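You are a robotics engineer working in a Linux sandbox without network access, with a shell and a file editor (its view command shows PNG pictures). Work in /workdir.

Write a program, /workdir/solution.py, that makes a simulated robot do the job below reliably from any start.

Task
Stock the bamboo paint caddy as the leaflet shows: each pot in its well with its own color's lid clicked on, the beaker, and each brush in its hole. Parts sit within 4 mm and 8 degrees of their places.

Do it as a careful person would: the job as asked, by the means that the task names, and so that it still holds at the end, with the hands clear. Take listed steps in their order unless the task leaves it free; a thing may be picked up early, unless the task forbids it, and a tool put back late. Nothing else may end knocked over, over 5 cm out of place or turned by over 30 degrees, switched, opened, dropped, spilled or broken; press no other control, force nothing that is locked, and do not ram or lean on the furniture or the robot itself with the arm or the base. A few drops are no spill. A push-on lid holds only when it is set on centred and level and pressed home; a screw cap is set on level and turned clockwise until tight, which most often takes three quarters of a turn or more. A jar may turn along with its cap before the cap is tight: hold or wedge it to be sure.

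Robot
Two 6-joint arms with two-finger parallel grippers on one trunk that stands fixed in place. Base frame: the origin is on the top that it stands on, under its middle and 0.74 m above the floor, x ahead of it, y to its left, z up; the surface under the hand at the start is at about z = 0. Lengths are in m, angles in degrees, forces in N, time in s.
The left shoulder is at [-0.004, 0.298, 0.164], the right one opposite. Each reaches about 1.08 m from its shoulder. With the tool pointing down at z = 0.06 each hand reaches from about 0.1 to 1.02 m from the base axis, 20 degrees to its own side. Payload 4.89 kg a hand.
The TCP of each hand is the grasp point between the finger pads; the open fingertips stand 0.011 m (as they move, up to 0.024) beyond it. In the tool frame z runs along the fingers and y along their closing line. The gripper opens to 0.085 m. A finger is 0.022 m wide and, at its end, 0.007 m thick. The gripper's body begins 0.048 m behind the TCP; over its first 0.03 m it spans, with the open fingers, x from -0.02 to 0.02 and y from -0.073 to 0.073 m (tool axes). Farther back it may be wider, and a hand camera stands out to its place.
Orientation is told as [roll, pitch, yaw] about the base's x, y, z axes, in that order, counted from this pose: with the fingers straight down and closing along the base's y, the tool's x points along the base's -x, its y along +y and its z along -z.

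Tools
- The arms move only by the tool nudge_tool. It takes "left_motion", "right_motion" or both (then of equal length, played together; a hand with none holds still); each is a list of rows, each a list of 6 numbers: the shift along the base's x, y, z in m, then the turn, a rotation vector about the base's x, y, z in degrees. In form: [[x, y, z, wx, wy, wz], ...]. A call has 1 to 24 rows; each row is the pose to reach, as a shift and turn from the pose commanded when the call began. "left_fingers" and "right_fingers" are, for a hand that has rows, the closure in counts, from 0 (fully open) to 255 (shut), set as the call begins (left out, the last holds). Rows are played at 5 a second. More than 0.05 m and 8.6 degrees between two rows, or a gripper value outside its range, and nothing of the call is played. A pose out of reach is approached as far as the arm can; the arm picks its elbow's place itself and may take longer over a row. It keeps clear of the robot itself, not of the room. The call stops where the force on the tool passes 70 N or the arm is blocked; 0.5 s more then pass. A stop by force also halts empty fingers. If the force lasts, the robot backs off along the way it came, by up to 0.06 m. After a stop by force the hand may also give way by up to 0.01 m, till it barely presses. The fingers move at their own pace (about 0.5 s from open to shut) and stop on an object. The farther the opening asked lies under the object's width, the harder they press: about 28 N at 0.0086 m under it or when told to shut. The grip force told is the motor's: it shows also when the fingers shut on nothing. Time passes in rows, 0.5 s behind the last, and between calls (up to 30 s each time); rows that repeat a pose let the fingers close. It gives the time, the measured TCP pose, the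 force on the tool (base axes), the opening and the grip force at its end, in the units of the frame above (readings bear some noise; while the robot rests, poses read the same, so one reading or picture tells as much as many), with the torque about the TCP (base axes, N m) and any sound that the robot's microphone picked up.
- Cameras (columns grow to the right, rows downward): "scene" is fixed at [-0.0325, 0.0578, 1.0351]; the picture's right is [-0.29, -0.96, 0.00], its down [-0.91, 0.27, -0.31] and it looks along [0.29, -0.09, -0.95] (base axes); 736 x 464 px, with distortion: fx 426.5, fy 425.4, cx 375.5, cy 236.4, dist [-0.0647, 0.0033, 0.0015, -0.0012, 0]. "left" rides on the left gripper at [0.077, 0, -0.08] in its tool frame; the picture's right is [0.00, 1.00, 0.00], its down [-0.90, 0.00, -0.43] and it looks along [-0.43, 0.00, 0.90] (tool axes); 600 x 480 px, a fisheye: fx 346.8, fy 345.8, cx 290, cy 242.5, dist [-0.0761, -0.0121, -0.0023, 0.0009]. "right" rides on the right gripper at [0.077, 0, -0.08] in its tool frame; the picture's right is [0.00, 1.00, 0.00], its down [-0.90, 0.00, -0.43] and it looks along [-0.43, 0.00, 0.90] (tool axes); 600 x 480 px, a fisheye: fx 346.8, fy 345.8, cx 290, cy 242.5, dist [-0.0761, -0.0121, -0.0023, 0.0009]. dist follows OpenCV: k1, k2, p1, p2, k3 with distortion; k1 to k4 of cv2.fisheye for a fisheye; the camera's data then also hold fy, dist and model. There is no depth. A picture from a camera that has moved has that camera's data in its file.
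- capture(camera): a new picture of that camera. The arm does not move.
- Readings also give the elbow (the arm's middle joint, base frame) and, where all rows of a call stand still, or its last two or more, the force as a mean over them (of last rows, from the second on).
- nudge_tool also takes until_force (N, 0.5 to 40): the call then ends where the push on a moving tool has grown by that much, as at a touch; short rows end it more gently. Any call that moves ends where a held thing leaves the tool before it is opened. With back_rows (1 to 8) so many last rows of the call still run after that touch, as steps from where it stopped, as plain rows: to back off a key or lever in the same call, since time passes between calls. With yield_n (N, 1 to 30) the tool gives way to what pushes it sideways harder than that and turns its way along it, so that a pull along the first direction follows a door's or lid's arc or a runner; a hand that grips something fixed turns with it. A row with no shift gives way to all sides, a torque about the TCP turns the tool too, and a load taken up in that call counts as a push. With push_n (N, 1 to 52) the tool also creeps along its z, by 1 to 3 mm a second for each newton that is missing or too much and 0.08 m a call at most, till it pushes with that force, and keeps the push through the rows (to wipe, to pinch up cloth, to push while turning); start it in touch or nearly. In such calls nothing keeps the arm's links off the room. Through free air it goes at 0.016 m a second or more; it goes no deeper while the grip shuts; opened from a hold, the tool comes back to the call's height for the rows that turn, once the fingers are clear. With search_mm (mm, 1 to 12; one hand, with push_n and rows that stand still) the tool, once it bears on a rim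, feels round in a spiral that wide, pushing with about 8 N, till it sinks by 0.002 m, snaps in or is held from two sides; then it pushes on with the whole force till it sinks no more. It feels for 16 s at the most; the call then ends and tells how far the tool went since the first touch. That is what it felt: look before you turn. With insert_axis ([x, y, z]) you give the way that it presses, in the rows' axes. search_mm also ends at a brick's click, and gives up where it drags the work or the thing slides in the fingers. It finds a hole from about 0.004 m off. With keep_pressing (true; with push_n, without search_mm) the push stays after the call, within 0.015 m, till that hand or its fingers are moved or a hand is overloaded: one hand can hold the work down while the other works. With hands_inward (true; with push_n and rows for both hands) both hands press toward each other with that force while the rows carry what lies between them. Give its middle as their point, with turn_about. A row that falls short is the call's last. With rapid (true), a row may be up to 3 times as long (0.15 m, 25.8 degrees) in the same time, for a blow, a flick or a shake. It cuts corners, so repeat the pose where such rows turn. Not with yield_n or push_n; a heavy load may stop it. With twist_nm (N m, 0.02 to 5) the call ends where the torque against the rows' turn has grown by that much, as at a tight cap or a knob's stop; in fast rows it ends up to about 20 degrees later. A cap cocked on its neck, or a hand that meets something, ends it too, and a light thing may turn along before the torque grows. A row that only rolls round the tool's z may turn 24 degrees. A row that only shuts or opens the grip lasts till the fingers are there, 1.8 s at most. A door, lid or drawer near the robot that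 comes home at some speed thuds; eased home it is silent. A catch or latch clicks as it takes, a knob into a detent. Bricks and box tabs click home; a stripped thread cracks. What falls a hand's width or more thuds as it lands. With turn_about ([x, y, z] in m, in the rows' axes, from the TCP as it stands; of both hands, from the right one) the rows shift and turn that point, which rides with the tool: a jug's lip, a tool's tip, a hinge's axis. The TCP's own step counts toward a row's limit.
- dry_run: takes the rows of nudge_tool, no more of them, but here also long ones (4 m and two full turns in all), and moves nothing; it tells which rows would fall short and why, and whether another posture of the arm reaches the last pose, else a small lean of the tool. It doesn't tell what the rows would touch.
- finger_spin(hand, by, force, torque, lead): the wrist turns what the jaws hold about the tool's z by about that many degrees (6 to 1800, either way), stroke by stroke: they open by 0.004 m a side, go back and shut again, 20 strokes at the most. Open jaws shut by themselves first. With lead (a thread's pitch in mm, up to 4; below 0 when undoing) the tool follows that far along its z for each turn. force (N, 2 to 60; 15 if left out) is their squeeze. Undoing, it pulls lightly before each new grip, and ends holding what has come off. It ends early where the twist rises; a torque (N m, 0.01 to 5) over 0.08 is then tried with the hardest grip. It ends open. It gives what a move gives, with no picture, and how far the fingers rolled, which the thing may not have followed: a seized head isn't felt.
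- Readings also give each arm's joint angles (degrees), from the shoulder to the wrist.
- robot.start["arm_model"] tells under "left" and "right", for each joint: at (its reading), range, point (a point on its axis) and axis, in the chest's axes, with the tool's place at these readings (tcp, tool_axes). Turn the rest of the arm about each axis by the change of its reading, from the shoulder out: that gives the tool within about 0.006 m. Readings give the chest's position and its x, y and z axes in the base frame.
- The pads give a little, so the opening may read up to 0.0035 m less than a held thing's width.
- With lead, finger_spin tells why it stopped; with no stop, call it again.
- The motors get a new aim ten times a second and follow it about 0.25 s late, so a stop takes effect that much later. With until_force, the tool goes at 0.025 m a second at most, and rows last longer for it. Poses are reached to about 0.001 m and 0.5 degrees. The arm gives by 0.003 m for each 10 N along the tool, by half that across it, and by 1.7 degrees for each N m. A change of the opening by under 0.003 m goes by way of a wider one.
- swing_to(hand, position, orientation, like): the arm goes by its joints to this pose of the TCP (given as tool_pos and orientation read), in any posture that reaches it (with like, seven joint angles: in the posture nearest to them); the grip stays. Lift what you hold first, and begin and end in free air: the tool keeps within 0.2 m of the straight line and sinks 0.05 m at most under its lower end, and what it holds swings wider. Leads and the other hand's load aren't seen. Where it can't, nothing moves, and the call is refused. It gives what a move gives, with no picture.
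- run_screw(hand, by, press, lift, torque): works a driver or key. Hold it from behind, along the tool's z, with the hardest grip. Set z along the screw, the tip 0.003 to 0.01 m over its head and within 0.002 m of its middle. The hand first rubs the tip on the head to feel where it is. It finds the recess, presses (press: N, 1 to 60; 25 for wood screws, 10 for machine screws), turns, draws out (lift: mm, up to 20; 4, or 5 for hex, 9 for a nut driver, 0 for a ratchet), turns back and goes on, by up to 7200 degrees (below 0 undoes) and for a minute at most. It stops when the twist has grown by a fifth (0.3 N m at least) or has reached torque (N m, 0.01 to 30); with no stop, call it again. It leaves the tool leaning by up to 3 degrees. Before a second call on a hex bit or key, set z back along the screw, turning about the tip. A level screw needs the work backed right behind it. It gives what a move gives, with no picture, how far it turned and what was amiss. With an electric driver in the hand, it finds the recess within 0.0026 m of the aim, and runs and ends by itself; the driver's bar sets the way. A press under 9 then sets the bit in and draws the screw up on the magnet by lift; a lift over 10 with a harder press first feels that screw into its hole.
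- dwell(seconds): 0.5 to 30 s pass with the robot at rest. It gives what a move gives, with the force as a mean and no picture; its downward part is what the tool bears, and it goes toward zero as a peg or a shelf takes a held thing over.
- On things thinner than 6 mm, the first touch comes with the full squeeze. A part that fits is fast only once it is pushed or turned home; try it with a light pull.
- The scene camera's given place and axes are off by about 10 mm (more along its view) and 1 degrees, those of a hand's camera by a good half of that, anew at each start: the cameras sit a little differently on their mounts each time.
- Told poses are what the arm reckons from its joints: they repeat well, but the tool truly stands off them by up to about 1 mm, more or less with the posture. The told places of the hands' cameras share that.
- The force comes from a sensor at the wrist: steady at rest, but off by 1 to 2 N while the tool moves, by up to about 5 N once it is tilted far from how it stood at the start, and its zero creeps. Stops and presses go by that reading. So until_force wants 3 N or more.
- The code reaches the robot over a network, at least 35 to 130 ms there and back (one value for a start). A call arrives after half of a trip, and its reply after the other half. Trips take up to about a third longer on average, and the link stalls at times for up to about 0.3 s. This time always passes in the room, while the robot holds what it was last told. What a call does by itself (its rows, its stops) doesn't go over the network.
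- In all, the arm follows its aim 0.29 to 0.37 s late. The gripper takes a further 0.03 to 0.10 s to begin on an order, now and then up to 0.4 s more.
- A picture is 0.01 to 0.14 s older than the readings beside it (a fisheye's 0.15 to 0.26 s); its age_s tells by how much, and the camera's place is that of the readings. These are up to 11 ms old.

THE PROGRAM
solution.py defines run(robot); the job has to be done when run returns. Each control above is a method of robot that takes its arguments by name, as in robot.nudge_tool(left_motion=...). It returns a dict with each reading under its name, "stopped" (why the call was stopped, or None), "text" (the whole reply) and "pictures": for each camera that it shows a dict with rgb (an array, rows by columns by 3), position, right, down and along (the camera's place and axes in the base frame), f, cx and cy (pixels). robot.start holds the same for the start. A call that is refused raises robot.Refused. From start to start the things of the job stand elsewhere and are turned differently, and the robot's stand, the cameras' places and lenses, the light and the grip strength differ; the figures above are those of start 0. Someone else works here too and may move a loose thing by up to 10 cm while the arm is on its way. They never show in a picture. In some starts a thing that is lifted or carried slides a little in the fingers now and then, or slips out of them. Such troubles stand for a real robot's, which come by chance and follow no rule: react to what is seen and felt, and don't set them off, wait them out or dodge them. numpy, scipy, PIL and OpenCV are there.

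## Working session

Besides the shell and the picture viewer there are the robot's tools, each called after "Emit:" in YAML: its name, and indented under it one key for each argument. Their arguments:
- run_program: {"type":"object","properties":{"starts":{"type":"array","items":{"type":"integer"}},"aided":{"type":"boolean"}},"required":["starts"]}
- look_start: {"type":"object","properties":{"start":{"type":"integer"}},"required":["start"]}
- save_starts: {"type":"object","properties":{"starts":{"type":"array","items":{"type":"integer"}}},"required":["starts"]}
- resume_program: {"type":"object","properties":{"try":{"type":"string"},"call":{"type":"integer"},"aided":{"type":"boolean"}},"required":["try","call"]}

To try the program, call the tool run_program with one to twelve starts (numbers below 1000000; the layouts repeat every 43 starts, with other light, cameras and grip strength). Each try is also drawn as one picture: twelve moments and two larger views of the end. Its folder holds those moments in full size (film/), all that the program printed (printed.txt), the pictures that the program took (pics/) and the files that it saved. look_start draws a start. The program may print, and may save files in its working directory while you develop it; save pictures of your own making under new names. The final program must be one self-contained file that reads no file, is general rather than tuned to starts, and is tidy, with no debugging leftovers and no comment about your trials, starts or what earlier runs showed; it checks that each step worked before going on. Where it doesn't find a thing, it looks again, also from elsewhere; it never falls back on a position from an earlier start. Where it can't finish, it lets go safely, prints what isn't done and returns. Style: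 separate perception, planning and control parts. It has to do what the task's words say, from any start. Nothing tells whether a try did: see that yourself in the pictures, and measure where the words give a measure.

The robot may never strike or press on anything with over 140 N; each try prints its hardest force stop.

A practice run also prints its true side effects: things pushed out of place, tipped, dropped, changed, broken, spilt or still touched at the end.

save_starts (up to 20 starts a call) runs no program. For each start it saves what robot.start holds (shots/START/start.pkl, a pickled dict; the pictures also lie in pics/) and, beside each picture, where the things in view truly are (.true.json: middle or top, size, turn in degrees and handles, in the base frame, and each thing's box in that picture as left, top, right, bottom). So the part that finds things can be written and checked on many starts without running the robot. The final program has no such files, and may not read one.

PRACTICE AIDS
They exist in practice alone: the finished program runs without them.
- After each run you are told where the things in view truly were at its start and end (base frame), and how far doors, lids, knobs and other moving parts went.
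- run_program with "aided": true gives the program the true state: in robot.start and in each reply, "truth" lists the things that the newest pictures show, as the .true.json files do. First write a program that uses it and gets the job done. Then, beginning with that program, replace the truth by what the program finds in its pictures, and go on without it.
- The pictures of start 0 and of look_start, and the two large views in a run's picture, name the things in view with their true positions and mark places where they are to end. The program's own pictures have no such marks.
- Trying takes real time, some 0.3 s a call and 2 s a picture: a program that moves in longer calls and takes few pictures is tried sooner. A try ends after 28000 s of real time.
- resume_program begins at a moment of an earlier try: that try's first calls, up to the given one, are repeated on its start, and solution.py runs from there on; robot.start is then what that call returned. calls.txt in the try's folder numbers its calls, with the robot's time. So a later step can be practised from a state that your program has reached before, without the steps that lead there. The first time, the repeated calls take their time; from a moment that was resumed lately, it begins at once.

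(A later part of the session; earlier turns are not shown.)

```bash
cd /workdir; cat src/b3_find.py src/b4_fallen.py
```

```text
TABLE_LOW, TABLE_HIGH = np.array([-0.12, -0.88]), np.array([0.80, 0.56])


def table_grid(step, around=None, within=None):
    """A grid of points on the whole table, or on the part of it around a place."""
    low, high = (TABLE_LOW, TABLE_HIGH) if around is None else (around[:2] - within, around[:2] + within)
    x, y = np.mgrid[low[0]:high[0]:step, low[1]:high[1]:step]
    return np.stack([x, y, 0 * x], -1)


def stencil_grid(step, within):
    count = int(within / step)
    x, y = np.mgrid[-count:count + 1, -count:count + 1] * step
    return np.stack([x, y, 0 * x], -1)


def correlate(image, stencil):
    return cv2.filter2D(image.astype(np.float32), -1, stencil.astype(np.float32), borderType=cv2.BORDER_CONSTANT)


def peaks(scores, size, least, most):
    """Indices of the highest local maxima."""
    found = np.argwhere((scores == maximum_filter(scores, size)) & (scores > least))
    return [tuple(index) for index in found[np.argsort(-scores[tuple(found.T)])[:most]]]


def mosaic(views, points, measure):
    """The mean of a measure of the colour at these points, over the views that see them."""
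    seen = np.array([view.sees(points) for view in views])
    return (seen * [measure(view.colours(points)) for view in views]).sum(0) / np.maximum(seen.sum(0), 1)


def woodiness(rgb):
    return np.clip(colourfulness(rgb, WOOD_HUE) / (rgb.max(-1) + 10), 0, 0.42)


def spot_caddy(views, around=None):
    """The frame of the bamboo-coloured rectangle, roughly, and maybe turned by half a turn."""
    step = 0.004
    grid = table_grid(step, around, 0.32)
    wood = mosaic(views, grid + CADDY_TOP * UP, woodiness)
    best = []
    for yaw in range(0, 180, 3):
        beyond = (abs(into_frame([0, 0, yaw], stencil_grid(step, 0.2))[..., :2]) - CADDY_HALF).max(-1)
        scores = correlate(wood, np.clip(-beyond / step, -1, 1) * (beyond < 0.02))
        index = np.unravel_index(scores.argmax(), scores.shape)
        best.append((scores[index], *grid[index][:2], yaw))
    return np.array(max(best)[1:])


def calibrate(views, around):
    """Finds the empty caddy and the camera's mount from views of one camera; None if they do not agree."""
    alone = []
    for view in views:
        rough = spot_caddy([view], around)
        fits = [fit_mount([view], rough + [0, 0, flip], np.zeros(6), 0.012) for flip in (0, 180)]
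        best = max(fits, key=lambda fit: fit.support)
        if best.support > 0.6 and best.in_view > 0.6:
            alone.append((view, *best.value))
    if len(alone) < 3:
        return None
    marks = np.array([[x, y, CADDY_TOP] for x, y, _ in SEATS.values()])

    def misses(numbers):
        gaps = [view.mounted(numbers[3:]).project(from_frame(numbers[:3], marks))
                - view.mounted(mount).project(from_frame(caddy, marks)) for view, caddy, mount in alone]
        return np.r_[np.ravel(gaps), numbers[3:] / MOUNT_SPREAD]

    numbers = least_squares(misses, np.r_[alone[0][1], np.zeros(6)], x_scale="jac").x
    return fit_mount([view for view, _, _ in alone], numbers[:3], numbers[3:], 0.002)


def ring_votes(view, grid, height, radius):
    """For each grid point, how well the edges in the picture follow a level ring above it."""
    step = grid[1, 0, 0] - grid[0, 0, 0]
    points = grid + height * UP
    shade = np.log(view.colours(points) + 30)
    rise = cv2.Scharr(shade, -1, 0, 1, scale=1 / 32) + 1j * cv2.Scharr(shade, -1, 1, 0, scale=1 / 32)
    lines = gaussian_filter((rise ** 2).mean(-1), 0.7) * view.sees(points)
    lines /= abs(lines) + 0.0006
    offsets = stencil_grid(step, radius + 2 * step) @ [1, 1j, 0]
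    ring = np.exp(-((abs(offsets) - radius) / step) ** 2 + 2j * np.angle(offsets))
    return (correlate(lines.real, ring.real) + correlate(lines.imag, ring.imag)) / abs(ring).sum()


def handle_votes(view, grid, brush):
    """For each grid point, how well a narrow streak of the brush's colour stands over it."""
    step = grid[1, 0, 0] - grid[0, 0, 0]
    disc = (np.linalg.norm(stencil_grid(step, 0.012), axis=-1) < 0.012).astype(np.uint8)
    likeness = np.minimum(colourfulness(view.rgb, hue_of(brush.name)) / (view.rgb.max(-1) + 20) / 0.3, 1) * view.free

    def streak(height):
        return cv2.morphologyEx(lookup(likeness, view.project(grid + brush.at(height))), cv2.MORPH_TOPHAT, disc)

    length = brush.shape.height - BRUSH_HEAD
    return np.mean([streak(height) for height in np.linspace(0.026, length - 0.012, 5)], 0) - 0.3 * streak(length + 0.004)


def top_colour(view, thing):
    """The name of the colour of a pot's paint, of a lid or of the beaker; None if it is none of the kit's."""
    height = POT_PAINT[1][0] if thing.kind == "pot" else thing.shape.height
    rgb = view.colours(np.vstack([circle(thing.at(height), thing.axis, radius, 16)[0] for radius in (0.004, 0.008, 0.012, 0.015)]))
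    saturation = chroma(rgb) / (rgb.max(-1) + 25)
    clear = saturation[np.argsort(abs(saturation))[len(rgb) // 3:]].mean()
    if abs(clear) < 0.19:
        return "white" if thing.kind == "beaker" else "black"
    off, name = min((abs(wrap(hue - np.angle(clear, deg=True))), name) for name, hue in PAINT_HUES.items())
    return name if off < 20 and thing.kind != "beaker" else None


def looks_right(view, thing):
    """Tells pots, lids and wells apart: a pot's rim is paler than what is round it, and a lid is plain."""
    def paleness(radius):
        return np.log(view.colours(circle(thing.at(thing.shape.height), thing.axis, radius, 32)[0]).min(-1) + 40)

    if thing.kind == "pot":
        return np.percentile(paleness(POT_RIM[1]) - paleness(POT_RIM[1] + 0.005), 35) > 0.02
    if thing.kind == "lid":
        return np.ptp(np.percentile([paleness(radius) for radius in (0.005, 0.010, 0.015, 0.021)], [10, 90])) < 0.55
    return True


def sightings(view, sought, around=None, within=0.14):
    """Fits of all the upright parts like the sought one, with their feet at its height, that show in a view."""
    grid = table_grid(0.002, around, within)
    model = Thing(sought.kind, sought.colour, sought.foot[2] * UP)
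    if sought.kind == "brush":
        votes = handle_votes(view, grid, model)
    else:
        height, radius = {"pot": (0.034, 0.0205), "lid": (0.004, 0.0252), "beaker": BEAKER_RIM}[sought.kind]
        votes = ring_votes(view, grid, sought.foot[2] + height, radius)
    found = []
    for index in peaks(votes, 11, 0.35, 24 if sought.kind in ("pot", "lid") else 6):
        thing = replace(model, foot=grid[index] + model.foot)
        if thing.kind != "brush":
            thing = replace(thing, colour=top_colour(view, thing) if unit(view.eye - thing.foot)[2] > 0.62 else None)
        if thing.colour is not None:
            found.append(fit_thing([view], thing, 0.003))
    return [fit for fit in found if fit.support > 0.7 and fit.in_view > 0.75 and looks_right(view, fit.value)]


def stock_sightings(view, names, leaflet):
    """Sightings of parts like these as they stand in stock, other than in the leaflet's pictures."""
    models = {(kind, colour if kind == "brush" else None) for kind, colour in names}
    models = [Thing(*name, Thing(*name, UP).shape.stock_z * UP) for name in models]
    return [fit for model in models for fit in sightings(view, model) if not on_leaflet(fit.value.foot, leaflet)]


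def on_leaflet(place, leaflet):
    behind, across, _ = into_frame(leaflet, place)
    return behind > 0 and abs(across) < LEAFLET_WIDTH / 2


def sheet_points(leaflet, across, up):
    """Points on the leaflet's leaning sheet; its frame lies in the middle of the lower edge."""
    across, up = np.broadcast_arrays(across, up)
    lean = np.radians(LEAFLET_LEAN)
    return from_frame(leaflet, np.stack([up * np.sin(lean), across, up * np.cos(lean)], -1))


def find_leaflet(views):
    """Finds the leaflet by its pale lower edge and by the caddy's brown picture above that; None if it is not there."""
    step, half = 0.004, LEAFLET_WIDTH / 2
    grid = table_grid(step)
    picture = sheet_points(np.zeros(3), *LEAFLET_PICTURE)
    pale = mosaic(views, grid, lambda rgb: rgb.min(-1) / 200)
    rise = np.minimum(np.roll(pale, -2, axis=0) - np.roll(pale, 2, axis=0), 0.2) * (np.roll(pale, 2, axis=0) > 0)
    wood = mosaic(views, grid + picture[2] * UP, woodiness)
    guesses = []
    for yaw in range(-21, 22, 3):
        x, y, _ = np.moveaxis(into_frame([0, 0, yaw], stencil_grid(step, 0.24)), -1, 0)
        edge = (abs(x) < step) & (abs(y) < half)
        panel = (abs(x - picture[0]) < 0.015) & (abs(y - picture[1]) < 0.072)
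        scores = np.maximum(correlate(rise, edge / edge.sum()), 0) * correlate(wood, panel / panel.sum())
        guesses += [(scores[index], *grid[index][:2], yaw) for index in peaks(scores, 21, 0, 2)]

    def outline(leaflet):
        across, up = np.linspace(-0.2, 0.2, 30), np.linspace(0.01, 0.15, 15)
        lines = [sheet_points(leaflet, *line) for line in ((across, 0), (half, up), (-half, up[::-1]))]
        return [Edge(view, line, unit(np.gradient(line, axis=0)), whitening) for line in lines for view in views]

    for _, *guess in sorted(guesses, reverse=True)[:3]:
        fit = fit_edges(lambda change: guess + change, outline, (0.02, 0.02, 4.0), 0.015)
        if fit.support > 0.3 and fit.in_view > 0.1:
            return fit.value
    return None


def find_clutter(views, world):
    """Places that no view shows as the plain grey table, other than under the caddy and the parts."""
    grid = table_grid(0.01)
    plain = mosaic(views, grid, lambda rgb: np.linalg.norm(tint(rgb), axis=-1) < 0.11)
    places = grid[plain < 0.3]
    gaps = [apart(places, thing.foot) - thing.shape.radius for thing in world.things.values() if thing.shape.stock_z == 0]
    beyond_caddy = (abs(into_frame(world.caddy, places)[:, :2]) - CADDY_HALF).max(1)
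    return places[np.min(gaps + [beyond_caddy], 0) > 0.025]


def agreed(fits):
    """The parts that the sightings agree on best, by name, no two of them at one place."""
    def weight(thing):
        return sum(fit.support - 0.6 for fit in fits if fit.value.name == thing.name and apart(fit.value.foot, thing.foot) < 0.015)

    things = {}
    for fit in sorted(fits, key=lambda fit: weight(fit.value) + fit.support, reverse=True):
        thing = fit.value
        if weight(thing) > 0.25 and all(apart(thing.foot, known.foot) > 0.032 for known in things.values()):
            things.setdefault(thing.name, thing)
    return things


def confirm(view, thing, reach=0.005):
    """The part as it shows near where it is expected; None if it is not there."""
    fit = fit_thing([view], thing, reach)
    if fit.support > 0.55 and fit.in_view > 0.5 and (thing.kind == "brush" or top_colour(view, fit.value) == thing.colour):
        return fit.value
    return None


def follow_up(view, thing):
    """The part where it is expected, or else where it has been pushed to; None if the view does not show it."""
    found = confirm(view, thing)
    if found is None:
        fits = [fit for fit in sightings(view, thing, thing.foot) if fit.value.name == thing.name]
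        found = best_of(fits).value if fits else None
    return found


def follow_up_load(view, load):
    """Fits the held part; that it has slid in the fingers is believed only if the picture is clearly for it."""
    best = fit_load(view, load, 0.0005, 0.4)
    for slide, swing in ((0.003, 4.0), (0.008, 12.0)):
        if best.support < 0.9:
            fit = fit_load(view, load, slide, swing)
            best = fit if fit.support > best.support + 0.1 else best
    return best


def between_pads(load):
    """A part, given in the tool's frame, as the closing pads centre and align it."""
    along_pads = np.array([1.0, 0.0, 1.0])
    axis = unit(load.axis * along_pads)
    return Thing(*load.name, load.at(load.shape.grip_height) * along_pads - load.shape.grip_height * axis, axis)


def with_foot_at(load, position, axes, height):
    """The held part, moved along the camera's line of sight till its foot is at a height that was felt."""
    sight = load.foot - CAMERA_PLACE
    return replace(load, foot=load.foot + sight * (height - in_base(load, position, axes).foot[2]) / (axes @ sight)[2])


def follow_up_caddy(view, caddy, hiding):
    """The caddy where it is expected, or else where it has been pushed to; None if the view does not show it."""
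    fit = fit_caddy(view, caddy, hiding, 0.004)
    if fit.support > 0.6 and fit.in_view > 0.1:
        return fit.value
    rough = spot_caddy([view], caddy)
    rough[2] = caddy[2] + wrap(2 * (rough[2] - caddy[2])) / 2
    fit = fit_caddy(view, rough, [replace(thing, foot=from_frame(rough, into_frame(caddy, thing.foot))) for thing in hiding], 0.012)
    return fit.value if fit.support > 0.6 and fit.in_view > 0.5 else None


def colour_mask(view, name):
    """Mask of the pixels that have a part's colour."""
    _, colour = name
    saturation = chroma(view.rgb) / (view.rgb.max(-1) + 25)
    if colour in ("black", "white"):
        grey = np.clip(view.rgb.mean(-1), 0, 255).astype(np.uint8)
        grey[view.free == 0] = np.median(grey[view.free > 0])
        contrast = np.log((grey + 20.0) / (cv2.medianBlur(grey, 201) + 20.0))
        alike = (abs(saturation) < 0.15) & (contrast > 0.1 if colour == "white" else contrast < -0.4)
    else:
        off = abs(wrap(np.angle(saturation, deg=True) - np.reshape([hue_of(name), WOOD_HUE], (2, 1, 1))))
        alike = (abs(saturation) > 0.3) & (off[0] < np.minimum(off[1], 16))
    return cv2.morphologyEx(alike * view.free, cv2.MORPH_OPEN, np.ones((3, 3)))


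def blobs(mask, grid, least, most):
    """The middles and areas of the patches of a mask over a grid whose areas lie between two bounds."""
    step = grid[1, 0, 0] - grid[0, 0, 0]
    _, _, stats, middles = cv2.connectedComponentsWithStats(mask.astype(np.uint8))
    return [(grid[0, 0] + step * np.array([row, column, 0.0]), area)
            for (column, row), area in zip(middles[1:], stats[1:, -1] * step ** 2) if least < area < most]


def standing_heights(name):
    return sorted({0.0, Thing(*name, UP).shape.stock_z, CADDY_TOP})


def likely_places(view, name, world):
    """Places where a lost part may be, as a view shows them, the likeliest first."""
    fits = [fit for height in standing_heights(name) for fit in sightings(view, Thing(*name, height * UP))]
    standing = [fit.value for fit in sorted(fits, key=lambda fit: -fit.support) if fit.value.name == name][:1]
    standing += filter(None, [confirm(view, world.seat(name), 0.004)])
    grid = table_grid(0.002) + 0.02 * UP
    patches = [middle for middle, _ in blobs(view.sees(grid, colour_mask(view, name)), grid, 0.0003, 0.006)]
    alike = [thing for thing in world.things.values() if thing.colour == name[1] and name[0] != "lid"]
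    places = [thing.middle for thing in standing if looks_right(view, thing)]
    places += sorted(patches, key=lambda place: apart(place, world.lost[name]))
    return [place for place in places if not on_leaflet(place, world.leaflet)
            and all(apart(place, thing.middle) > 0.015 for thing in alike)][:4]


def body_profile(thing):
    """The stretch of a part that has its colour, as (height, radius) at both ends."""
    if thing.kind == "brush":
        return np.array([(0.001, 0.0046), (thing.shape.height - BRUSH_HEAD, 0.0062)])
    return np.array({"pot": POT_BODY, "lid": LID_SIDE, "beaker": BEAKER_WALL}[thing.kind])


def body_outline(thing, view):
    """The outline of that stretch and the rim of the mouth, from whatever side they are seen."""
    profile = body_profile(thing)
    cue = {"white": any_change, "black": brightening}.get(thing.colour) or colour_ending(hue_of(thing.name))
    flare = np.divide(*(profile[1] - profile[0])[::-1])
    edges = []
    for sense, (height, radius) in zip((-1, 1), profile):
        points, outward = circle(thing.at(height), thing.axis, radius, 40 if radius > 0.01 else 12)
        end_shows = sense * (view.eye - thing.at(height)) @ thing.axis > 0
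        side_shows = ((view.eye - points) * (outward - flare * thing.axis)).sum(1) > 0
        shown = side_shows if thing.kind in ("pot", "brush") and sense > 0 else side_shows ^ end_shows
        edges.append(Edge(view, points, np.where(side_shows, -sense, sense)[:, None] * np.cross(thing.axis, outward), cue, shown))
    steepness = unit(view.eye - thing.middle) @ thing.axis
    if thing.kind != "lid":
        edges.append(replace(flank_edge(view, thing, profile, np.linspace(*profile[:, 0], 12)[1:-1], cue), shown=abs(steepness) < 0.85))
    if thing.kind in ("pot", "beaker"):
        rim = ring_edge(view, thing, [POT_RIM if thing.kind == "pot" else BEAKER_RIM], bright_line)
        edges.append(replace(rim, shown=(steepness > 0.2) & ~side_shows))
    return edges


def fit_body(views, thing, reach):
    """Fits a part that may lie in any way."""
    pivot = body_profile(thing)[:, 0].mean()
    _, across = circle(thing.foot, thing.axis, 0.0, 4)

    def moved(change):
        axis = turn(change[3:] @ across[:2]) @ thing.axis
        return replace(thing, foot=thing.at(pivot) + change[:3] - pivot * axis, axis=axis)

    return fit_edges(moved, lambda part: [edge for view in views for edge in body_outline(part, view)],
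                     (reach, reach, reach, 15.0, 15.0), reach)


def body_guesses(views, name, place):
    """The part turned every way about the middle of the patch of its colour, at the height where the views agree on that."""
    masks = [colour_mask(view, name) for view in views]

    def coloured(points):
        return np.mean([view.sees(points, mask) | ~view.sees(points) for view, mask in zip(views, masks)], 0)

    grids = [table_grid(0.0015, place, 0.08) + height * UP for height in np.arange(0.003, 0.09, 0.003)]
    patches = [patch for grid in grids for patch in blobs(coloured(grid) == 1, grid, 0.0002, 0.006)]
    middle, _ = max(patches, key=lambda patch: patch[1] * (apart(patch[0], place) < 0.03), default=(place, 0))
    heights = body_profile(Thing(*name, place))[:, 0]
    leans, turns = {"brush": (range(40, 141, 4), 180), "lid": ((0, 35), 6)}.get(name[0], ((0, 40, 81, 135, 180), 12))
    axes = np.array([turn(lean * way) @ UP for lean in leans for way in level(np.arange(turns if lean % 180 else 1) * 360 / turns)])
    if name[0] == "brush":
        shares = coloured(middle + np.linspace(*heights - heights.mean(), 21)[:, None, None] * axes).mean(0)
        axes = np.outer((1, -1), axes[np.argmax(shares - 0.05 * abs(axes[:, 2]))])
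    pivots = heights.mean() + 0.4 * np.ptp(heights) * axes[:, 2] * (name[0] != "brush")
    return [Thing(*name, middle - pivot * axis, axis) for pivot, axis in zip(pivots, axes)]


def shows_hollow(views, lid):
    """Whether a lid turns its hollow side to the views, which is shaded along its wall."""
    def shade(radius):
        ring, _ = circle(lid.at(LID.height), lid.axis, radius, 48)
        return np.mean([np.median(np.log(view.colours(ring).mean(-1) + 5)) for view in views])

    return shade(0.0212) - shade(0.014) < -0.08


def has_colour(views, thing):
    """Whether the views show a part's colour where its body is; the beaker's white is too much like the table for that."""
    (low, _), (high, _) = body_profile(thing)
    points = thing.at(np.linspace((low + high) / 2 if thing.lean > 60 else 0.9 * high, 0.9 * high, 5))
    return thing.kind == "beaker" or np.mean([view.sees(points, colour_mask(view, thing.name)) for view in views]) > 0.3


def settled(thing):
    """A fitted part, set upright or on its head if it nearly is, and marked as fallen unless it stands as in stock or in its seat."""
    if thing.lean < 5 or thing.kind != "brush" and not 9 < thing.lean < 171:
        axis = thing.axis if thing.kind == "brush" else np.sign(thing.axis[2]) * UP
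        thing = replace(thing, foot=thing.middle - thing.shape.height / 2 * axis, axis=axis)
    usual = [thing.shape.stock_z, thing.shape.seated_z]
    height = min(usual + standing_heights(thing.name), key=lambda height: abs(height - thing.foot[2]))
    if thing.lean < 5 and abs(height - thing.foot[2]) < 0.002:
        return replace(thing, foot=np.r_[thing.foot[:2], height], fallen=height not in usual)
    return replace(thing, fallen=True)


def fit_anyhow(views, name, place):
    """A part near a place, however it stands or lies; None if the views do not show it there."""
    if name[0] != "lid":
        fit = best_of(fit_thing(views, Thing(*name, np.r_[place[:2], height]), 0.004, lean=2.0)
                      for height in standing_heights(name) + [SEAT_Z])
        if fit.support > 0.65 and fit.in_view > 0.3:
            return settled(fit.value)
    fits = sorted((fit_body(views, guess, 0.008) for guess in body_guesses(views, name, place)), key=lambda fit: fit.support)
    fit = best_of(fit_body(views, fit.value, 0.003) for fit in fits[-3:])
    thing = fit.value
    if fit.support < 0.6 or thing.rims()[:, 2].min() < -0.006 or not has_colour(views, thing):
        return None
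    if thing.kind == "lid" and shows_hollow(views, thing):
        thing = replace(thing, foot=thing.at(LID.height), axis=-thing.axis)
    return settled(thing)
```

Emit:
run_program:
  starts: [86,87,88,89,90,91,92,93,94,95,96,98]

```text
start 86: the program ran to its end; ended at 606 s after 397 calls; force stops 0; side effects: none; picture: runs/023_start86/film.png
truly, at the start (base frame, m): bamboo paint caddy middle [0.41, -0.05, 0.012], turned 77.0 degrees; yellow paint pot middle [0.249, 0.071, 0.018], turned -78.0 degrees; orange paint pot middle [0.237, 0.304, 0.018], turned -122.0 degrees; pink paint pot middle [0.593, 0.225, 0.018], turned -83.0 degrees; purple paint pot middle [0.177, -0.133, 0.018], turned -173.0 degrees; blue paint pot middle [0.361, 0.171, 0.018], turned -24.0 degrees; teal paint pot middle [0.497, 0.205, 0.018], turned 124.0 degrees; black paint pot middle [0.397, 0.3, 0.018], turned 132.0 degrees; white beaker middle [0.177, 0.197, 0.031], turned 93.0 degrees; red mop brush middle [0.397, -0.432, 0.081], turned -91.0 degrees; green filbert brush middle [0.337, -0.431, 0.076], turned -91.0 degrees; blue detail brush middle [0.457, -0.433, 0.071], turned -91.0 degrees; yellow pot lid middle [0.33, -0.357, 0.024], turned -87.0 degrees; orange pot lid middle [0.248, -0.283, 0.024], turned -87.0 degrees; pink pot lid middle [0.482, -0.27, 0.024], turned -87.0 degrees; purple pot lid middle [0.252, -0.361, 0.024], turned -87.0 degrees
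truly, at the end (base frame, m): bamboo paint caddy middle [0.41, -0.05, 0.012], turned 77.0 degrees; yellow paint pot middle [0.418, -0.18, 0.026], turned -108.0 degrees; orange paint pot middle [0.434, -0.117, 0.026], turned -163.0 degrees; pink paint pot middle [0.449, -0.055, 0.026], turned -133.0 degrees; purple paint pot middle [0.464, 0.009, 0.026], turned 177.0 degrees; blue paint pot middle [0.348, -0.163, 0.026], turned -54.0 degrees; teal paint pot middle [0.364, -0.099, 0.026], turned 104.0 degrees; black paint pot middle [0.379, -0.037, 0.026], turned 103.0 degrees; white beaker middle [0.395, 0.029, 0.039], turned 93.0 degrees; red mop brush middle [0.397, 0.09, 0.083], turned -51.0 degrees; green filbert brush middle [0.442, 0.079, 0.078], turned -61.0 degrees; blue detail brush middle [0.486, 0.069, 0.073], turned -11.0 degrees; yellow pot lid middle [0.418, -0.18, 0.043], turned -107.0 degrees; orange pot lid middle [0.434, -0.117, 0.043], turned -87.0 degrees; pink pot lid middle [0.449, -0.055, 0.043], turned -97.0 degrees; purple pot lid middle [0.464, 0.009, 0.043], turned -97.0 degrees
The caddy is stocked.

start 87: the program ran to its end; ended at 637 s after 416 calls; force stops 0; side effects: none; picture: runs/023_start87/film.png
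truly, at the start (base frame, m): bamboo paint caddy middle [0.296, -0.184, 0.012], turned 13.0 degrees; yellow paint pot middle [0.176, 0.14, 0.018], turned -17.0 degrees; orange paint pot middle [0.131, 0.0, 0.018], turned -100.0 degrees; pink paint pot middle [0.336, 0.12, 0.018], turned -86.0 degrees; purple paint pot middle [0.351, 0.051, 0.018], turned -60.0 degrees; blue paint pot middle [0.49, -0.007, 0.018], turned 27.0 degrees; teal paint pot middle [0.237, -0.003, 0.018], turned 22.0 degrees; black paint pot middle [0.415, 0.138, 0.018], turned -129.0 degrees; white beaker middle [0.498, 0.215, 0.031], turned -114.0 degrees; red mop brush middle [0.435, -0.49, 0.081], turned -92.0 degrees; green filbert brush middle [0.375, -0.488, 0.076], turned -92.0 degrees; blue detail brush middle [0.495, -0.492, 0.071], turned -92.0 degrees; yellow pot lid middle [0.342, -0.413, 0.024], turned -91.0 degrees; orange pot lid middle [0.265, -0.333, 0.024], turned -91.0 degrees; pink pot lid middle [0.499, -0.337, 0.024], turned -91.0 degrees; purple pot lid middle [0.264, -0.411, 0.024], turned -91.0 degrees
truly, at the end (base frame, m): bamboo paint caddy middle [0.296, -0.184, 0.012], turned 13.0 degrees; yellow paint pot middle [0.183, -0.249, 0.026], turned -27.0 degrees; orange paint pot middle [0.246, -0.234, 0.026], turned -164.0 degrees; pink paint pot middle [0.31, -0.22, 0.026], turned -126.0 degrees; purple paint pot middle [0.373, -0.205, 0.026], turned -121.0 degrees; blue paint pot middle [0.167, -0.178, 0.026], turned 37.0 degrees; teal paint pot middle [0.23, -0.165, 0.026], turned 3.0 degrees; black paint pot middle [0.294, -0.15, 0.026], turned -149.0 degrees; white beaker middle [0.36, -0.134, 0.039], turned -133.0 degrees; red mop brush middle [0.416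, -0.108, 0.083], turned 18.0 degrees; green filbert brush middle [0.426, -0.153, 0.078], turned 8.0 degrees; blue detail brush middle [0.437, -0.198, 0.073], turned -64.0 degrees; yellow pot lid middle [0.183, -0.249, 0.043], turned -81.0 degrees; orange pot lid middle [0.246, -0.234, 0.043], turned -61.0 degrees; pink pot lid middle [0.31, -0.22, 0.043], turned -81.0 degrees; purple pot lid middle [0.373, -0.205, 0.043], turned -81.0 degrees
orange pot: it moved while the hand came down
orange pot: it needs another approach
The caddy is stocked.

start 88: the program ran to its end; ended at 618 s after 395 calls; force stops 0; side effects: none; picture: runs/023_start88/film.png
truly, at the start (base frame, m): bamboo paint caddy middle [0.264, -0.067, 0.012], turned 70.0 degrees; yellow paint pot middle [0.126, 0.275, 0.018], turned 135.0 degrees; orange paint pot middle [0.458, 0.141, 0.018], turned -94.0 degrees; pink paint pot middle [0.25, 0.205, 0.018], turned -173.0 degrees; purple paint pot middle [0.372, 0.184, 0.018], turned 74.0 degrees; blue paint pot middle [0.127, 0.157, 0.018], turned 33.0 degrees; teal paint pot middle [0.396, 0.266, 0.018], turned -74.0 degrees; black paint pot middle [0.479, 0.077, 0.018], turned 7.0 degrees; white beaker middle [0.645, 0.216, 0.031], turned -168.0 degrees; red mop brush middle [0.378, -0.453, 0.081], turned -89.0 degrees; green filbert brush middle [0.318, -0.454, 0.076], turned -89.0 degrees; blue detail brush middle [0.438, -0.452, 0.071], turned -89.0 degrees; yellow pot lid middle [0.338, -0.367, 0.024], turned -88.0 degrees; orange pot lid middle [0.258, -0.291, 0.024], turned -88.0 degrees; pink pot lid middle [0.492, -0.285, 0.024], turned -88.0 degrees; purple pot lid middle [0.26, -0.369, 0.024], turned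 -88.0 degrees
truly, at the end (base frame, m): bamboo paint caddy middle [0.264, -0.067, 0.012], turned 70.0 degrees; yellow paint pot middle [0.257, -0.197, 0.026], turned -25.0 degrees; orange paint pot middle [0.28, -0.136, 0.026], turned -135.0 degrees; pink paint pot middle [0.302, -0.075, 0.026], turned 157.0 degrees; purple paint pot middle [0.324, -0.014, 0.026], turned 54.0 degrees; blue paint pot middle [0.189, -0.172, 0.026], turned 4.0 degrees; teal paint pot middle [0.211, -0.111, 0.026], turned -84.0 degrees; black paint pot middle [0.234, -0.05, 0.026], turned -24.0 degrees; white beaker middle [0.258, 0.014, 0.039], turned 162.0 degrees; red mop brush middle [0.267, 0.075, 0.083], turned -50.0 degrees; green filbert brush middle [0.311, 0.059, 0.078], turned -70.0 degrees; blue detail brush middle [0.353, 0.044, 0.073], turned -20.0 degrees; yellow pot lid middle [0.257, -0.197, 0.043], turned -79.0 degrees; orange pot lid middle [0.28, -0.136, 0.043], turned -99.0 degrees; pink pot lid middle [0.302, -0.075, 0.043], turned -119.0 degrees; purple pot lid middle [0.324, -0.014, 0.043], turned -98.0 degrees
The caddy is stocked.

start 89: the program ran to its end; ended at 650 s after 415 calls; force stops 0; side effects: none; picture: runs/023_start89/film.png
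truly, at the start (base frame, m): bamboo paint caddy middle [0.38, -0.065, 0.012], turned -90.0 degrees; yellow paint pot middle [0.237, 0.036, 0.018], turned 124.0 degrees; orange paint pot middle [0.104, 0.129, 0.018], turned -25.0 degrees; pink paint pot middle [0.51, 0.183, 0.018], turned 66.0 degrees; purple paint pot middle [0.205, -0.125, 0.018], turned 107.0 degrees; blue paint pot middle [0.502, -0.027, 0.018], turned -40.0 degrees; teal paint pot middle [0.22, 0.174, 0.018], turned 179.0 degrees; black paint pot middle [0.354, 0.143, 0.018], turned -172.0 degrees; white beaker middle [0.369, 0.235, 0.031], turned 164.0 degrees; red mop brush middle [0.381, -0.444, 0.081], turned -87.0 degrees; green filbert brush middle [0.321, -0.447, 0.076], turned -87.0 degrees; blue detail brush middle [0.441, -0.441, 0.071], turned -87.0 degrees; yellow pot lid middle [0.263, -0.362, 0.024], turned -86.0 degrees; orange pot lid middle [0.18, -0.29, 0.024], turned -86.0 degrees; pink pot lid middle [0.413, -0.274, 0.024], turned -86.0 degrees; purple pot lid middle [0.185, -0.368, 0.024], turned -86.0 degrees
truly, at the end (base frame, m): bamboo paint caddy middle [0.38, -0.065, 0.012], turned -90.0 degrees; yellow paint pot middle [0.343, 0.059, 0.026], turned 144.0 degrees; orange paint pot middle [0.343, -0.006, 0.026], turned -16.0 degrees; pink paint pot middle [0.343, -0.071, 0.026], turned 26.0 degrees; purple paint pot middle [0.342, -0.137, 0.026], turned 116.0 degrees; blue paint pot middle [0.415, 0.059, 0.026], turned -41.0 degrees; teal paint pot middle [0.415, -0.007, 0.026], turned 169.0 degrees; black paint pot middle [0.414, -0.071, 0.026], turned 167.0 degrees; white beaker middle [0.414, -0.139, 0.039], turned 124.0 degrees; red mop brush middle [0.427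, -0.199, 0.083], turned -37.0 degrees; green filbert brush middle [0.38, -0.199, 0.078], turned -47.0 degrees; blue detail brush middle [0.334, -0.199, 0.073], turned -48.0 degrees; yellow pot lid middle [0.343, 0.059, 0.043], turned -66.0 degrees; orange pot lid middle [0.343, -0.006, 0.043], turned -26.0 degrees; pink pot lid middle [0.343, -0.071, 0.043], turned -85.0 degrees; purple pot lid middle [0.342, -0.137, 0.043], turned -6.0 degrees
The caddy is stocked.

start 90: the program ran to its end; ended at 608 s after 396 calls; force stops 0; side effects: none; picture: runs/023_start90/film.png
truly, at the start (base frame, m): bamboo paint caddy middle [0.385, -0.084, 0.012], turned -90.0 degrees; yellow paint pot middle [0.458, 0.137, 0.018], turned 112.0 degrees; orange paint pot middle [0.063, 0.174, 0.018], turned -174.0 degrees; blue paint pot middle [0.148, 0.116, 0.018], turned -170.0 degrees; teal paint pot middle [0.301, 0.203, 0.018], turned -121.0 degrees; black paint pot middle [0.406, 0.252, 0.018], turned 33.0 degrees; white beaker middle [0.545, 0.255, 0.031], turned -75.0 degrees; red mop brush middle [0.453, -0.44, 0.081], turned -102.0 degrees; green filbert brush middle [0.394, -0.428, 0.076], turned -102.0 degrees; blue detail brush middle [0.512, -0.453, 0.071], turned -102.0 degrees; yellow pot lid middle [0.336, -0.36, 0.024], turned -90.0 degrees; orange pot lid middle [0.258, -0.282, 0.024], turned -90.0 degrees; pink pot lid middle [0.492, -0.282, 0.024], turned -90.0 degrees; purple pot lid middle [0.258, -0.36, 0.024], turned -90.0 degrees; blue pot lid middle [0.414, -0.36, 0.024], turned -90.0 degrees; teal pot lid middle [0.336, -0.282, 0.024], turned -90.0 degrees
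truly, at the end (base frame, m): bamboo paint caddy middle [0.385, -0.084, 0.012], turned -90.0 degrees; yellow paint pot middle [0.348, 0.04, 0.026], turned 113.0 degrees; orange paint pot middle [0.348, -0.025, 0.026], turned 146.0 degrees; pink paint pot middle [0.348, -0.09, 0.026], turned 141.0 degrees; purple paint pot middle [0.348, -0.155, 0.026], turned 81.0 degrees; blue paint pot middle [0.419, 0.04, 0.026], turned 171.0 degrees; teal paint pot middle [0.42, -0.025, 0.026], turned -151.0 degrees; black paint pot middle [0.419, -0.09, 0.026], turned -13.0 degrees; white beaker middle [0.42, -0.158, 0.039], turned -96.0 degrees; red mop brush middle [0.433, -0.218, 0.083], turned -62.0 degrees; green filbert brush middle [0.386, -0.218, 0.078], turned -52.0 degrees; blue detail brush middle [0.34, -0.218, 0.073], turned -62.0 degrees; yellow pot lid middle [0.348, 0.04, 0.043], turned -70.0 degrees; orange pot lid middle [0.348, -0.025, 0.043], turned -80.0 degrees; pink pot lid middle [0.348, -0.09, 0.043], turned -39.0 degrees; purple pot lid middle [0.348, -0.155, 0.043], turned -90.0 degrees
black pot: it moved while the hand came down
black pot: it needs another approach
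The caddy is stocked.

start 91: the program ran to its end; ended at 860 s after 452 calls; force stops 0; side effects: none; picture: runs/023_start91/film.png
truly, at the start (base frame, m): bamboo paint caddy middle [0.246, -0.203, 0.012], turned -165.0 degrees; yellow paint pot middle [0.504, -0.04, 0.018], turned -169.0 degrees; orange paint pot middle [0.403, 0.141, 0.018], turned 103.0 degrees; pink paint pot middle [0.31, 0.152, 0.018], turned 136.0 degrees; purple paint pot middle [0.263, -0.031, 0.018], turned -111.0 degrees; blue paint pot middle [0.378, -0.031, 0.018], turned -162.0 degrees; teal paint pot middle [0.369, 0.063, 0.018], turned -131.0 degrees; black paint pot middle [0.17, 0.004, 0.018], turned 38.0 degrees; white beaker middle [0.495, -0.25, 0.031], turned 174.0 degrees; red mop brush middle [0.503, -0.539, 0.081], turned -105.0 degrees; green filbert brush middle [0.445, -0.523, 0.076], turned -105.0 degrees; blue detail brush middle [0.561, -0.555, 0.071], turned -105.0 degrees; yellow pot lid middle [0.279, -0.447, 0.024], turned -91.0 degrees; orange pot lid middle [0.202, -0.368, 0.024], turned -91.0 degrees; pink pot lid middle [0.436, -0.372, 0.024], turned -91.0 degrees; purple pot lid middle [0.201, -0.446, 0.024], turned -91.0 degrees
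truly, at the end (base frame, m): bamboo paint caddy middle [0.247, -0.194, 0.012], turned -167.0 degrees; yellow paint pot middle [0.36, -0.129, 0.026], turned -169.0 degrees; orange paint pot middle [0.296, -0.144, 0.026], turned 84.0 degrees; pink paint pot middle [0.233, -0.159, 0.026], turned 116.0 degrees; purple paint pot middle [0.17, -0.174, 0.026], turned -113.0 degrees; blue paint pot middle [0.376, -0.198, 0.026], turned 173.0 degrees; teal paint pot middle [0.313, -0.215, 0.026], turned -151.0 degrees; black paint pot middle [0.25, -0.229, 0.026], turned -2.0 degrees; white beaker middle [0.183, -0.244, 0.039], turned 175.0 degrees; red mop brush middle [0.503, -0.539, 0.081], turned -105.0 degrees; green filbert brush middle [0.117, -0.224, 0.078], turned -175.0 degrees; blue detail brush middle [0.107, -0.18, 0.073], turned -75.0 degrees; yellow pot lid middle [0.36, -0.129, 0.043], turned -51.0 degrees; orange pot lid middle [0.296, -0.144, 0.043], turned 1.0 degrees; pink pot lid middle [0.233, -0.159, 0.043], turned -62.0 degrees; purple pot lid middle [0.17, -0.174, 0.043], turned 18.0 degrees
blue pot: it moved while the hand came down
blue pot: it needs another approach
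red brush: neither hand can bring it to its place
Not done: red brush

start 92: the program ran to its end; ended at 688 s after 428 calls; force stops 0; side effects: none; picture: runs/023_start92/film.png
truly, at the start (base frame, m): bamboo paint caddy middle [0.183, -0.115, 0.012], turned -96.0 degrees; yellow paint pot middle [0.238, 0.206, 0.018], turned -71.0 degrees; orange paint pot middle [0.294, 0.094, 0.018], turned 49.0 degrees; pink paint pot middle [0.087, 0.11, 0.018], turned -14.0 degrees; purple paint pot middle [0.427, -0.145, 0.018], turned -26.0 degrees; blue paint pot middle [0.444, 0.044, 0.018], turned -165.0 degrees; teal paint pot middle [0.501, 0.223, 0.018], turned 3.0 degrees; black paint pot middle [0.479, 0.133, 0.018], turned 60.0 degrees; white beaker middle [0.342, -0.182, 0.031], turned -32.0 degrees; red mop brush middle [0.271, -0.498, 0.081], turned -86.0 degrees; green filbert brush middle [0.211, -0.502, 0.076], turned -86.0 degrees; blue detail brush middle [0.331, -0.494, 0.071], turned -86.0 degrees; yellow pot lid middle [0.277, -0.418, 0.024], turned -92.0 degrees; orange pot lid middle [0.201, -0.338, 0.024], turned -92.0 degrees; pink pot lid middle [0.435, -0.345, 0.024], turned -92.0 degrees; purple pot lid middle [0.199, -0.416, 0.024], turned -92.0 degrees
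truly, at the end (base frame, m): bamboo paint caddy middle [0.201, -0.099, 0.012], turned -90.0 degrees; yellow paint pot middle [0.163, 0.024, 0.026], turned -110.0 degrees; blue paint pot middle [0.234, 0.026, 0.026], turned -154.0 degrees; teal paint pot middle [0.235, -0.04, 0.026], turned 3.0 degrees; black paint pot middle [0.236, -0.105, 0.026], turned 59.0 degrees; white beaker middle [0.236, -0.172, 0.039], turned -43.0 degrees; red mop brush middle [0.249, -0.232, 0.083], turned -66.0 degrees; green filbert brush middle [0.203, -0.233, 0.078], turned 94.0 degrees; blue detail brush middle [0.157, -0.232, 0.073], turned -25.0 degrees; yellow pot lid middle [0.163, 0.024, 0.043], turned -82.0 degrees; orange pot lid middle [0.163, -0.04, 0.043], turned -32.0 degrees; pink pot lid middle [0.164, -0.106, 0.043], turned -92.0 degrees; purple pot lid middle [0.164, -0.17, 0.043], turned -21.0 degrees; blue pot lid middle [0.234, 0.026, 0.043], turned 18.0 degrees; teal pot lid middle [0.235, -0.04, 0.043], turned -71.0 degrees; black pot lid middle [0.236, -0.105, 0.043], turned -101.0 degrees
The caddy is stocked.

start 93: the program ran to its end; ended at 751 s after 483 calls; force stops 0; side effects: none; picture: runs/023_start93/film.png
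truly, at the start (base frame, m): bamboo paint caddy middle [0.359, -0.137, 0.012], turned -90.0 degrees; yellow paint pot middle [0.229, 0.028, 0.018], turned -32.0 degrees; orange paint pot middle [0.525, 0.207, 0.018], turned -94.0 degrees; pink paint pot middle [0.133, -0.128, 0.018], turned 180.0 degrees; purple paint pot middle [0.218, -0.096, 0.018], turned 176.0 degrees; blue paint pot middle [0.136, -0.003, 0.018], turned -82.0 degrees; teal paint pot middle [0.323, 0.113, 0.018], turned 106.0 degrees; black paint pot middle [0.096, 0.2, 0.018], turned -92.0 degrees; white beaker middle [0.413, 0.093, 0.031], turned 61.0 degrees; red mop brush middle [0.324, -0.546, 0.081], turned -92.0 degrees; green filbert brush middle [0.264, -0.544, 0.076], turned -92.0 degrees; blue detail brush middle [0.384, -0.548, 0.071], turned -92.0 degrees; yellow pot lid middle [0.281, -0.469, 0.024], turned -88.0 degrees; orange pot lid middle [0.201, -0.394, 0.024], turned -88.0 degrees; pink pot lid middle [0.435, -0.386, 0.024], turned -88.0 degrees; purple pot lid middle [0.203, -0.472, 0.024], turned -88.0 degrees
truly, at the end (base frame, m): bamboo paint caddy middle [0.359, -0.138, 0.012], turned -90.0 degrees; yellow paint pot middle [0.319, -0.015, 0.026], turned -41.0 degrees; orange paint pot middle [0.319, -0.078, 0.026], turned -105.0 degrees; pink paint pot middle [0.32, -0.144, 0.026], turned 160.0 degrees; purple paint pot middle [0.321, -0.21, 0.026], turned 156.0 degrees; blue paint pot middle [0.392, -0.014, 0.026], turned 179.0 degrees; teal paint pot middle [0.392, -0.079, 0.026], turned 106.0 degrees; black paint pot middle [0.392, -0.143, 0.026], turned -143.0 degrees; white beaker middle [0.393, -0.212, 0.039], turned 51.0 degrees; red mop brush middle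 [0.405, -0.271, 0.083], turned -33.0 degrees; green filbert brush middle [0.36, -0.271, 0.078], turned -52.0 degrees; blue detail brush middle [0.314, -0.272, 0.073], turned -72.0 degrees; yellow pot lid middle [0.319, -0.015, 0.043], turned -68.0 degrees; orange pot lid middle [0.319, -0.078, 0.043], turned 11.0 degrees; pink pot lid middle [0.32, -0.144, 0.043], turned -78.0 degrees; purple pot lid middle [0.321, -0.21, 0.043], turned 2.0 degrees
orange pot: it moved while the hand came down
orange pot: it needs another approach
red brush: it does not show in its place
The caddy is stocked.

start 94: the program ran to its end; ended at 654 s after 411 calls; force stops 0; side effects: none; picture: runs/023_start94/film.png
truly, at the start (base frame, m): bamboo paint caddy middle [0.445, -0.053, 0.012], turned -87.0 degrees; yellow paint pot middle [0.339, 0.192, 0.018], turned 36.0 degrees; orange paint pot middle [0.382, 0.29, 0.018], turned 177.0 degrees; pink paint pot middle [0.273, 0.027, 0.018], turned -126.0 degrees; purple paint pot middle [0.3, -0.165, 0.018], turned -78.0 degrees; blue paint pot middle [0.246, -0.083, 0.018], turned -96.0 degrees; teal paint pot middle [0.534, 0.252, 0.018], turned 100.0 degrees; black paint pot middle [0.168, -0.09, 0.018], turned 5.0 degrees; white beaker middle [0.458, 0.278, 0.031], turned -89.0 degrees; red mop brush middle [0.382, -0.452, 0.081], turned -93.0 degrees; green filbert brush middle [0.322, -0.449, 0.076], turned -93.0 degrees; blue detail brush middle [0.442, -0.455, 0.071], turned -93.0 degrees; yellow pot lid middle [0.309, -0.371, 0.024], turned -87.0 degrees; orange pot lid middle [0.227, -0.298, 0.024], turned -87.0 degrees; pink pot lid middle [0.461, -0.286, 0.024], turned -87.0 degrees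; purple pot lid middle [0.231, -0.375, 0.024], turned -87.0 degrees
truly, at the end (base frame, m): bamboo paint caddy middle [0.445, -0.053, 0.012], turned -87.0 degrees; yellow paint pot middle [0.401, 0.07, 0.026], turned 25.0 degrees; orange paint pot middle [0.403, 0.005, 0.026], turned -162.0 degrees; pink paint pot middle [0.408, -0.061, 0.026], turned -144.0 degrees; purple paint pot middle [0.41, -0.126, 0.026], turned -79.0 degrees; blue paint pot middle [0.472, 0.073, 0.026], turned -95.0 degrees; teal paint pot middle [0.476, 0.008, 0.026], turned 119.0 degrees; white beaker middle [0.482, -0.125, 0.039], turned -139.0 degrees; red mop brush middle [0.498, -0.184, 0.083], turned -43.0 degrees; green filbert brush middle [0.452, -0.187, 0.078], turned -43.0 degrees; blue detail brush middle [0.406, -0.189, 0.073], turned -63.0 degrees; yellow pot lid middle [0.401, 0.07, 0.043], turned -97.0 degrees; orange pot lid middle [0.403, 0.005, 0.043], turned -7.0 degrees; pink pot lid middle [0.408, -0.061, 0.043], turned -85.0 degrees; purple pot lid middle [0.41, -0.126, 0.043], turned -78.0 degrees; blue pot lid middle [0.472, 0.073, 0.043], turned 14.0 degrees
The caddy is stocked.

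start 95: the program ran to its end; ended at 620 s after 411 calls; force stops 0; side effects: none; picture: runs/023_start95/film.png
truly, at the start (base frame, m): bamboo paint caddy middle [0.416, -0.051, 0.012], turned -78.0 degrees; orange paint pot middle [0.177, -0.082, 0.018], turned -77.0 degrees; pink paint pot middle [0.125, 0.245, 0.018], turned 169.0 degrees; purple paint pot middle [0.258, -0.108, 0.018], turned 20.0 degrees; blue paint pot middle [0.305, 0.239, 0.018], turned -160.0 degrees; teal paint pot middle [0.427, 0.274, 0.018], turned -164.0 degrees; black paint pot middle [0.222, 0.07, 0.018], turned 158.0 degrees; white beaker middle [0.545, 0.244, 0.031], turned 133.0 degrees; red mop brush middle [0.509, -0.446, 0.081], turned -92.0 degrees; green filbert brush middle [0.449, -0.444, 0.076], turned -92.0 degrees; blue detail brush middle [0.569, -0.448, 0.071], turned -92.0 degrees; yellow pot lid middle [0.323, -0.364, 0.024], turned -88.0 degrees; orange pot lid middle [0.243, -0.288, 0.024], turned -88.0 degrees; pink pot lid middle [0.476, -0.282, 0.024], turned -88.0 degrees; purple pot lid middle [0.245, -0.366, 0.024], turned -88.0 degrees; blue pot lid middle [0.401, -0.362, 0.024], turned -88.0 degrees
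truly, at the end (base frame, m): bamboo paint caddy middle [0.416, -0.051, 0.012], turned -78.0 degrees; yellow paint pot middle [0.354, 0.062, 0.026], turned 16.0 degrees; orange paint pot middle [0.367, -0.001, 0.026], turned -87.0 degrees; pink paint pot middle [0.38, -0.065, 0.026], turned 85.0 degrees; purple paint pot middle [0.394, -0.128, 0.026], turned 1.0 degrees; blue paint pot middle [0.423, 0.078, 0.026], turned 179.0 degrees; teal paint pot middle [0.437, 0.014, 0.026], turned -173.0 degrees; black paint pot middle [0.451, -0.05, 0.026], turned 129.0 degrees; white beaker middle [0.465, -0.116, 0.039], turned 114.0 degrees; red mop brush middle [0.489, -0.172, 0.083], turned -42.0 degrees; green filbert brush middle [0.444, -0.182, 0.078], turned -52.0 degrees; blue detail brush middle [0.399, -0.191, 0.073], turned -48.0 degrees; yellow pot lid middle [0.354, 0.062, 0.043], turned -69.0 degrees; orange pot lid middle [0.367, -0.001, 0.043], turned -76.0 degrees; pink pot lid middle [0.38, -0.065, 0.043], turned -78.0 degrees; purple pot lid middle [0.394, -0.128, 0.043], turned -87.0 degrees
The caddy is stocked.

start 96: the program ran to its end; ended at 625 s after 396 calls; force stops 0; side effects: none; picture: runs/023_start96/film.png
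truly, at the start (base frame, m): bamboo paint caddy middle [0.38, -0.065, 0.012], turned -90.0 degrees; yellow paint pot middle [0.498, -0.036, 0.018], turned 168.0 degrees; orange paint pot middle [0.191, 0.09, 0.018], turned 74.0 degrees; pink paint pot middle [0.266, 0.238, 0.018], turned -160.0 degrees; purple paint pot middle [0.494, 0.042, 0.018], turned -163.0 degrees; blue paint pot middle [0.242, 0.023, 0.018], turned 90.0 degrees; teal paint pot middle [0.393, 0.217, 0.018], turned -75.0 degrees; black paint pot middle [0.147, -0.01, 0.018], turned -133.0 degrees; white beaker middle [0.539, 0.223, 0.031], turned 60.0 degrees; red mop brush middle [0.368, -0.435, 0.081], turned -94.0 degrees; green filbert brush middle [0.308, -0.431, 0.076], turned -94.0 degrees; blue detail brush middle [0.428, -0.44, 0.071], turned -94.0 degrees; yellow pot lid middle [0.332, -0.357, 0.024], turned -90.0 degrees; orange pot lid middle [0.254, -0.279, 0.024], turned -90.0 degrees; pink pot lid middle [0.488, -0.281, 0.024], turned -90.0 degrees; purple pot lid middle [0.254, -0.357, 0.024], turned -90.0 degrees
truly, at the end (base frame, m): bamboo paint caddy middle [0.38, -0.065, 0.012], turned -90.0 degrees; yellow paint pot middle [0.343, 0.058, 0.026], turned 158.0 degrees; orange paint pot middle [0.342, -0.006, 0.026], turned 84.0 degrees; pink paint pot middle [0.343, -0.072, 0.026], turned 160.0 degrees; purple paint pot middle [0.342, -0.136, 0.026], turned -153.0 degrees; blue paint pot middle [0.415, 0.059, 0.026], turned 81.0 degrees; teal paint pot middle [0.415, -0.007, 0.026], turned -85.0 degrees; black paint pot middle [0.414, -0.071, 0.026], turned -142.0 degrees; white beaker middle [0.415, -0.139, 0.039], turned 30.0 degrees; red mop brush middle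 [0.427, -0.198, 0.083], turned -44.0 degrees; green filbert brush middle [0.381, -0.198, 0.078], turned -54.0 degrees; blue detail brush middle [0.334, -0.199, 0.073], turned -44.0 degrees; yellow pot lid middle [0.343, 0.058, 0.043], turned -61.0 degrees; orange pot lid middle [0.342, -0.006, 0.043], turned -81.0 degrees; pink pot lid middle [0.343, -0.072, 0.043], turned -101.0 degrees; purple pot lid middle [0.342, -0.136, 0.043], turned -90.0 degrees
The caddy is stocked.

start 98: the program ran to its end; ended at 742 s after 449 calls; force stops 0; side effects: none; picture: runs/023_start98/film.png
truly, at the start (base frame, m): bamboo paint caddy middle [0.202, -0.186, 0.012], turned -170.0 degrees; yellow paint pot middle [0.114, 0.082, 0.018], turned -127.0 degrees; orange paint pot middle [0.289, -0.008, 0.018], turned -1.0 degrees; pink paint pot middle [0.293, 0.202, 0.018], turned -18.0 degrees; purple paint pot middle [0.427, -0.09, 0.018], turned -133.0 degrees; blue paint pot middle [0.328, 0.101, 0.018], turned -133.0 degrees; teal paint pot middle [0.231, 0.067, 0.018], turned -119.0 degrees; black paint pot middle [0.113, -0.021, 0.018], turned 92.0 degrees; white beaker middle [0.61, 0.065, 0.031], turned 45.0 degrees; red mop brush middle [0.339, -0.546, 0.081], turned -86.0 degrees; green filbert brush middle [0.279, -0.55, 0.076], turned -86.0 degrees; blue detail brush middle [0.399, -0.542, 0.071], turned -86.0 degrees; yellow pot lid middle [0.289, -0.463, 0.024], turned -93.0 degrees; orange pot lid middle [0.216, -0.38, 0.024], turned -93.0 degrees; pink pot lid middle [0.45, -0.394, 0.024], turned -93.0 degrees; purple pot lid middle [0.211, -0.458, 0.024], turned -93.0 degrees
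truly, at the end (base frame, m): bamboo paint caddy middle [0.223, -0.161, 0.012], turned 176.0 degrees; yellow paint pot middle [0.349, -0.133, 0.026], turned 172.0 degrees; orange paint pot middle [0.284, -0.128, 0.026], turned -12.0 degrees; pink paint pot middle [0.22, -0.123, 0.026], turned -38.0 degrees; blue paint pot middle [0.345, -0.204, 0.026], turned -164.0 degrees; teal paint pot middle [0.279, -0.2, 0.026], turned -159.0 degrees; black paint pot middle [0.215, -0.195, 0.026], turned 111.0 degrees; white beaker middle [0.147, -0.19, 0.039], turned 34.0 degrees; red mop brush middle [0.086, -0.197, 0.083], turned 54.0 degrees; green filbert brush middle [0.089, -0.151, 0.078], turned -1.0 degrees; blue detail brush middle [0.092, -0.105, 0.073], turned -6.0 degrees; yellow pot lid middle [0.349, -0.133, 0.043], turned -63.0 degrees; orange pot lid middle [0.284, -0.128, 0.043], turned -17.0 degrees; pink pot lid middle [0.22, -0.123, 0.043], turned -33.0 degrees; purple pot lid middle [0.155, -0.119, 0.043], turned -13.0 degrees; blue pot lid middle [0.345, -0.204, 0.043], turned 16.0 degrees
green brush: it does not show in its place
The caddy is stocked.
```

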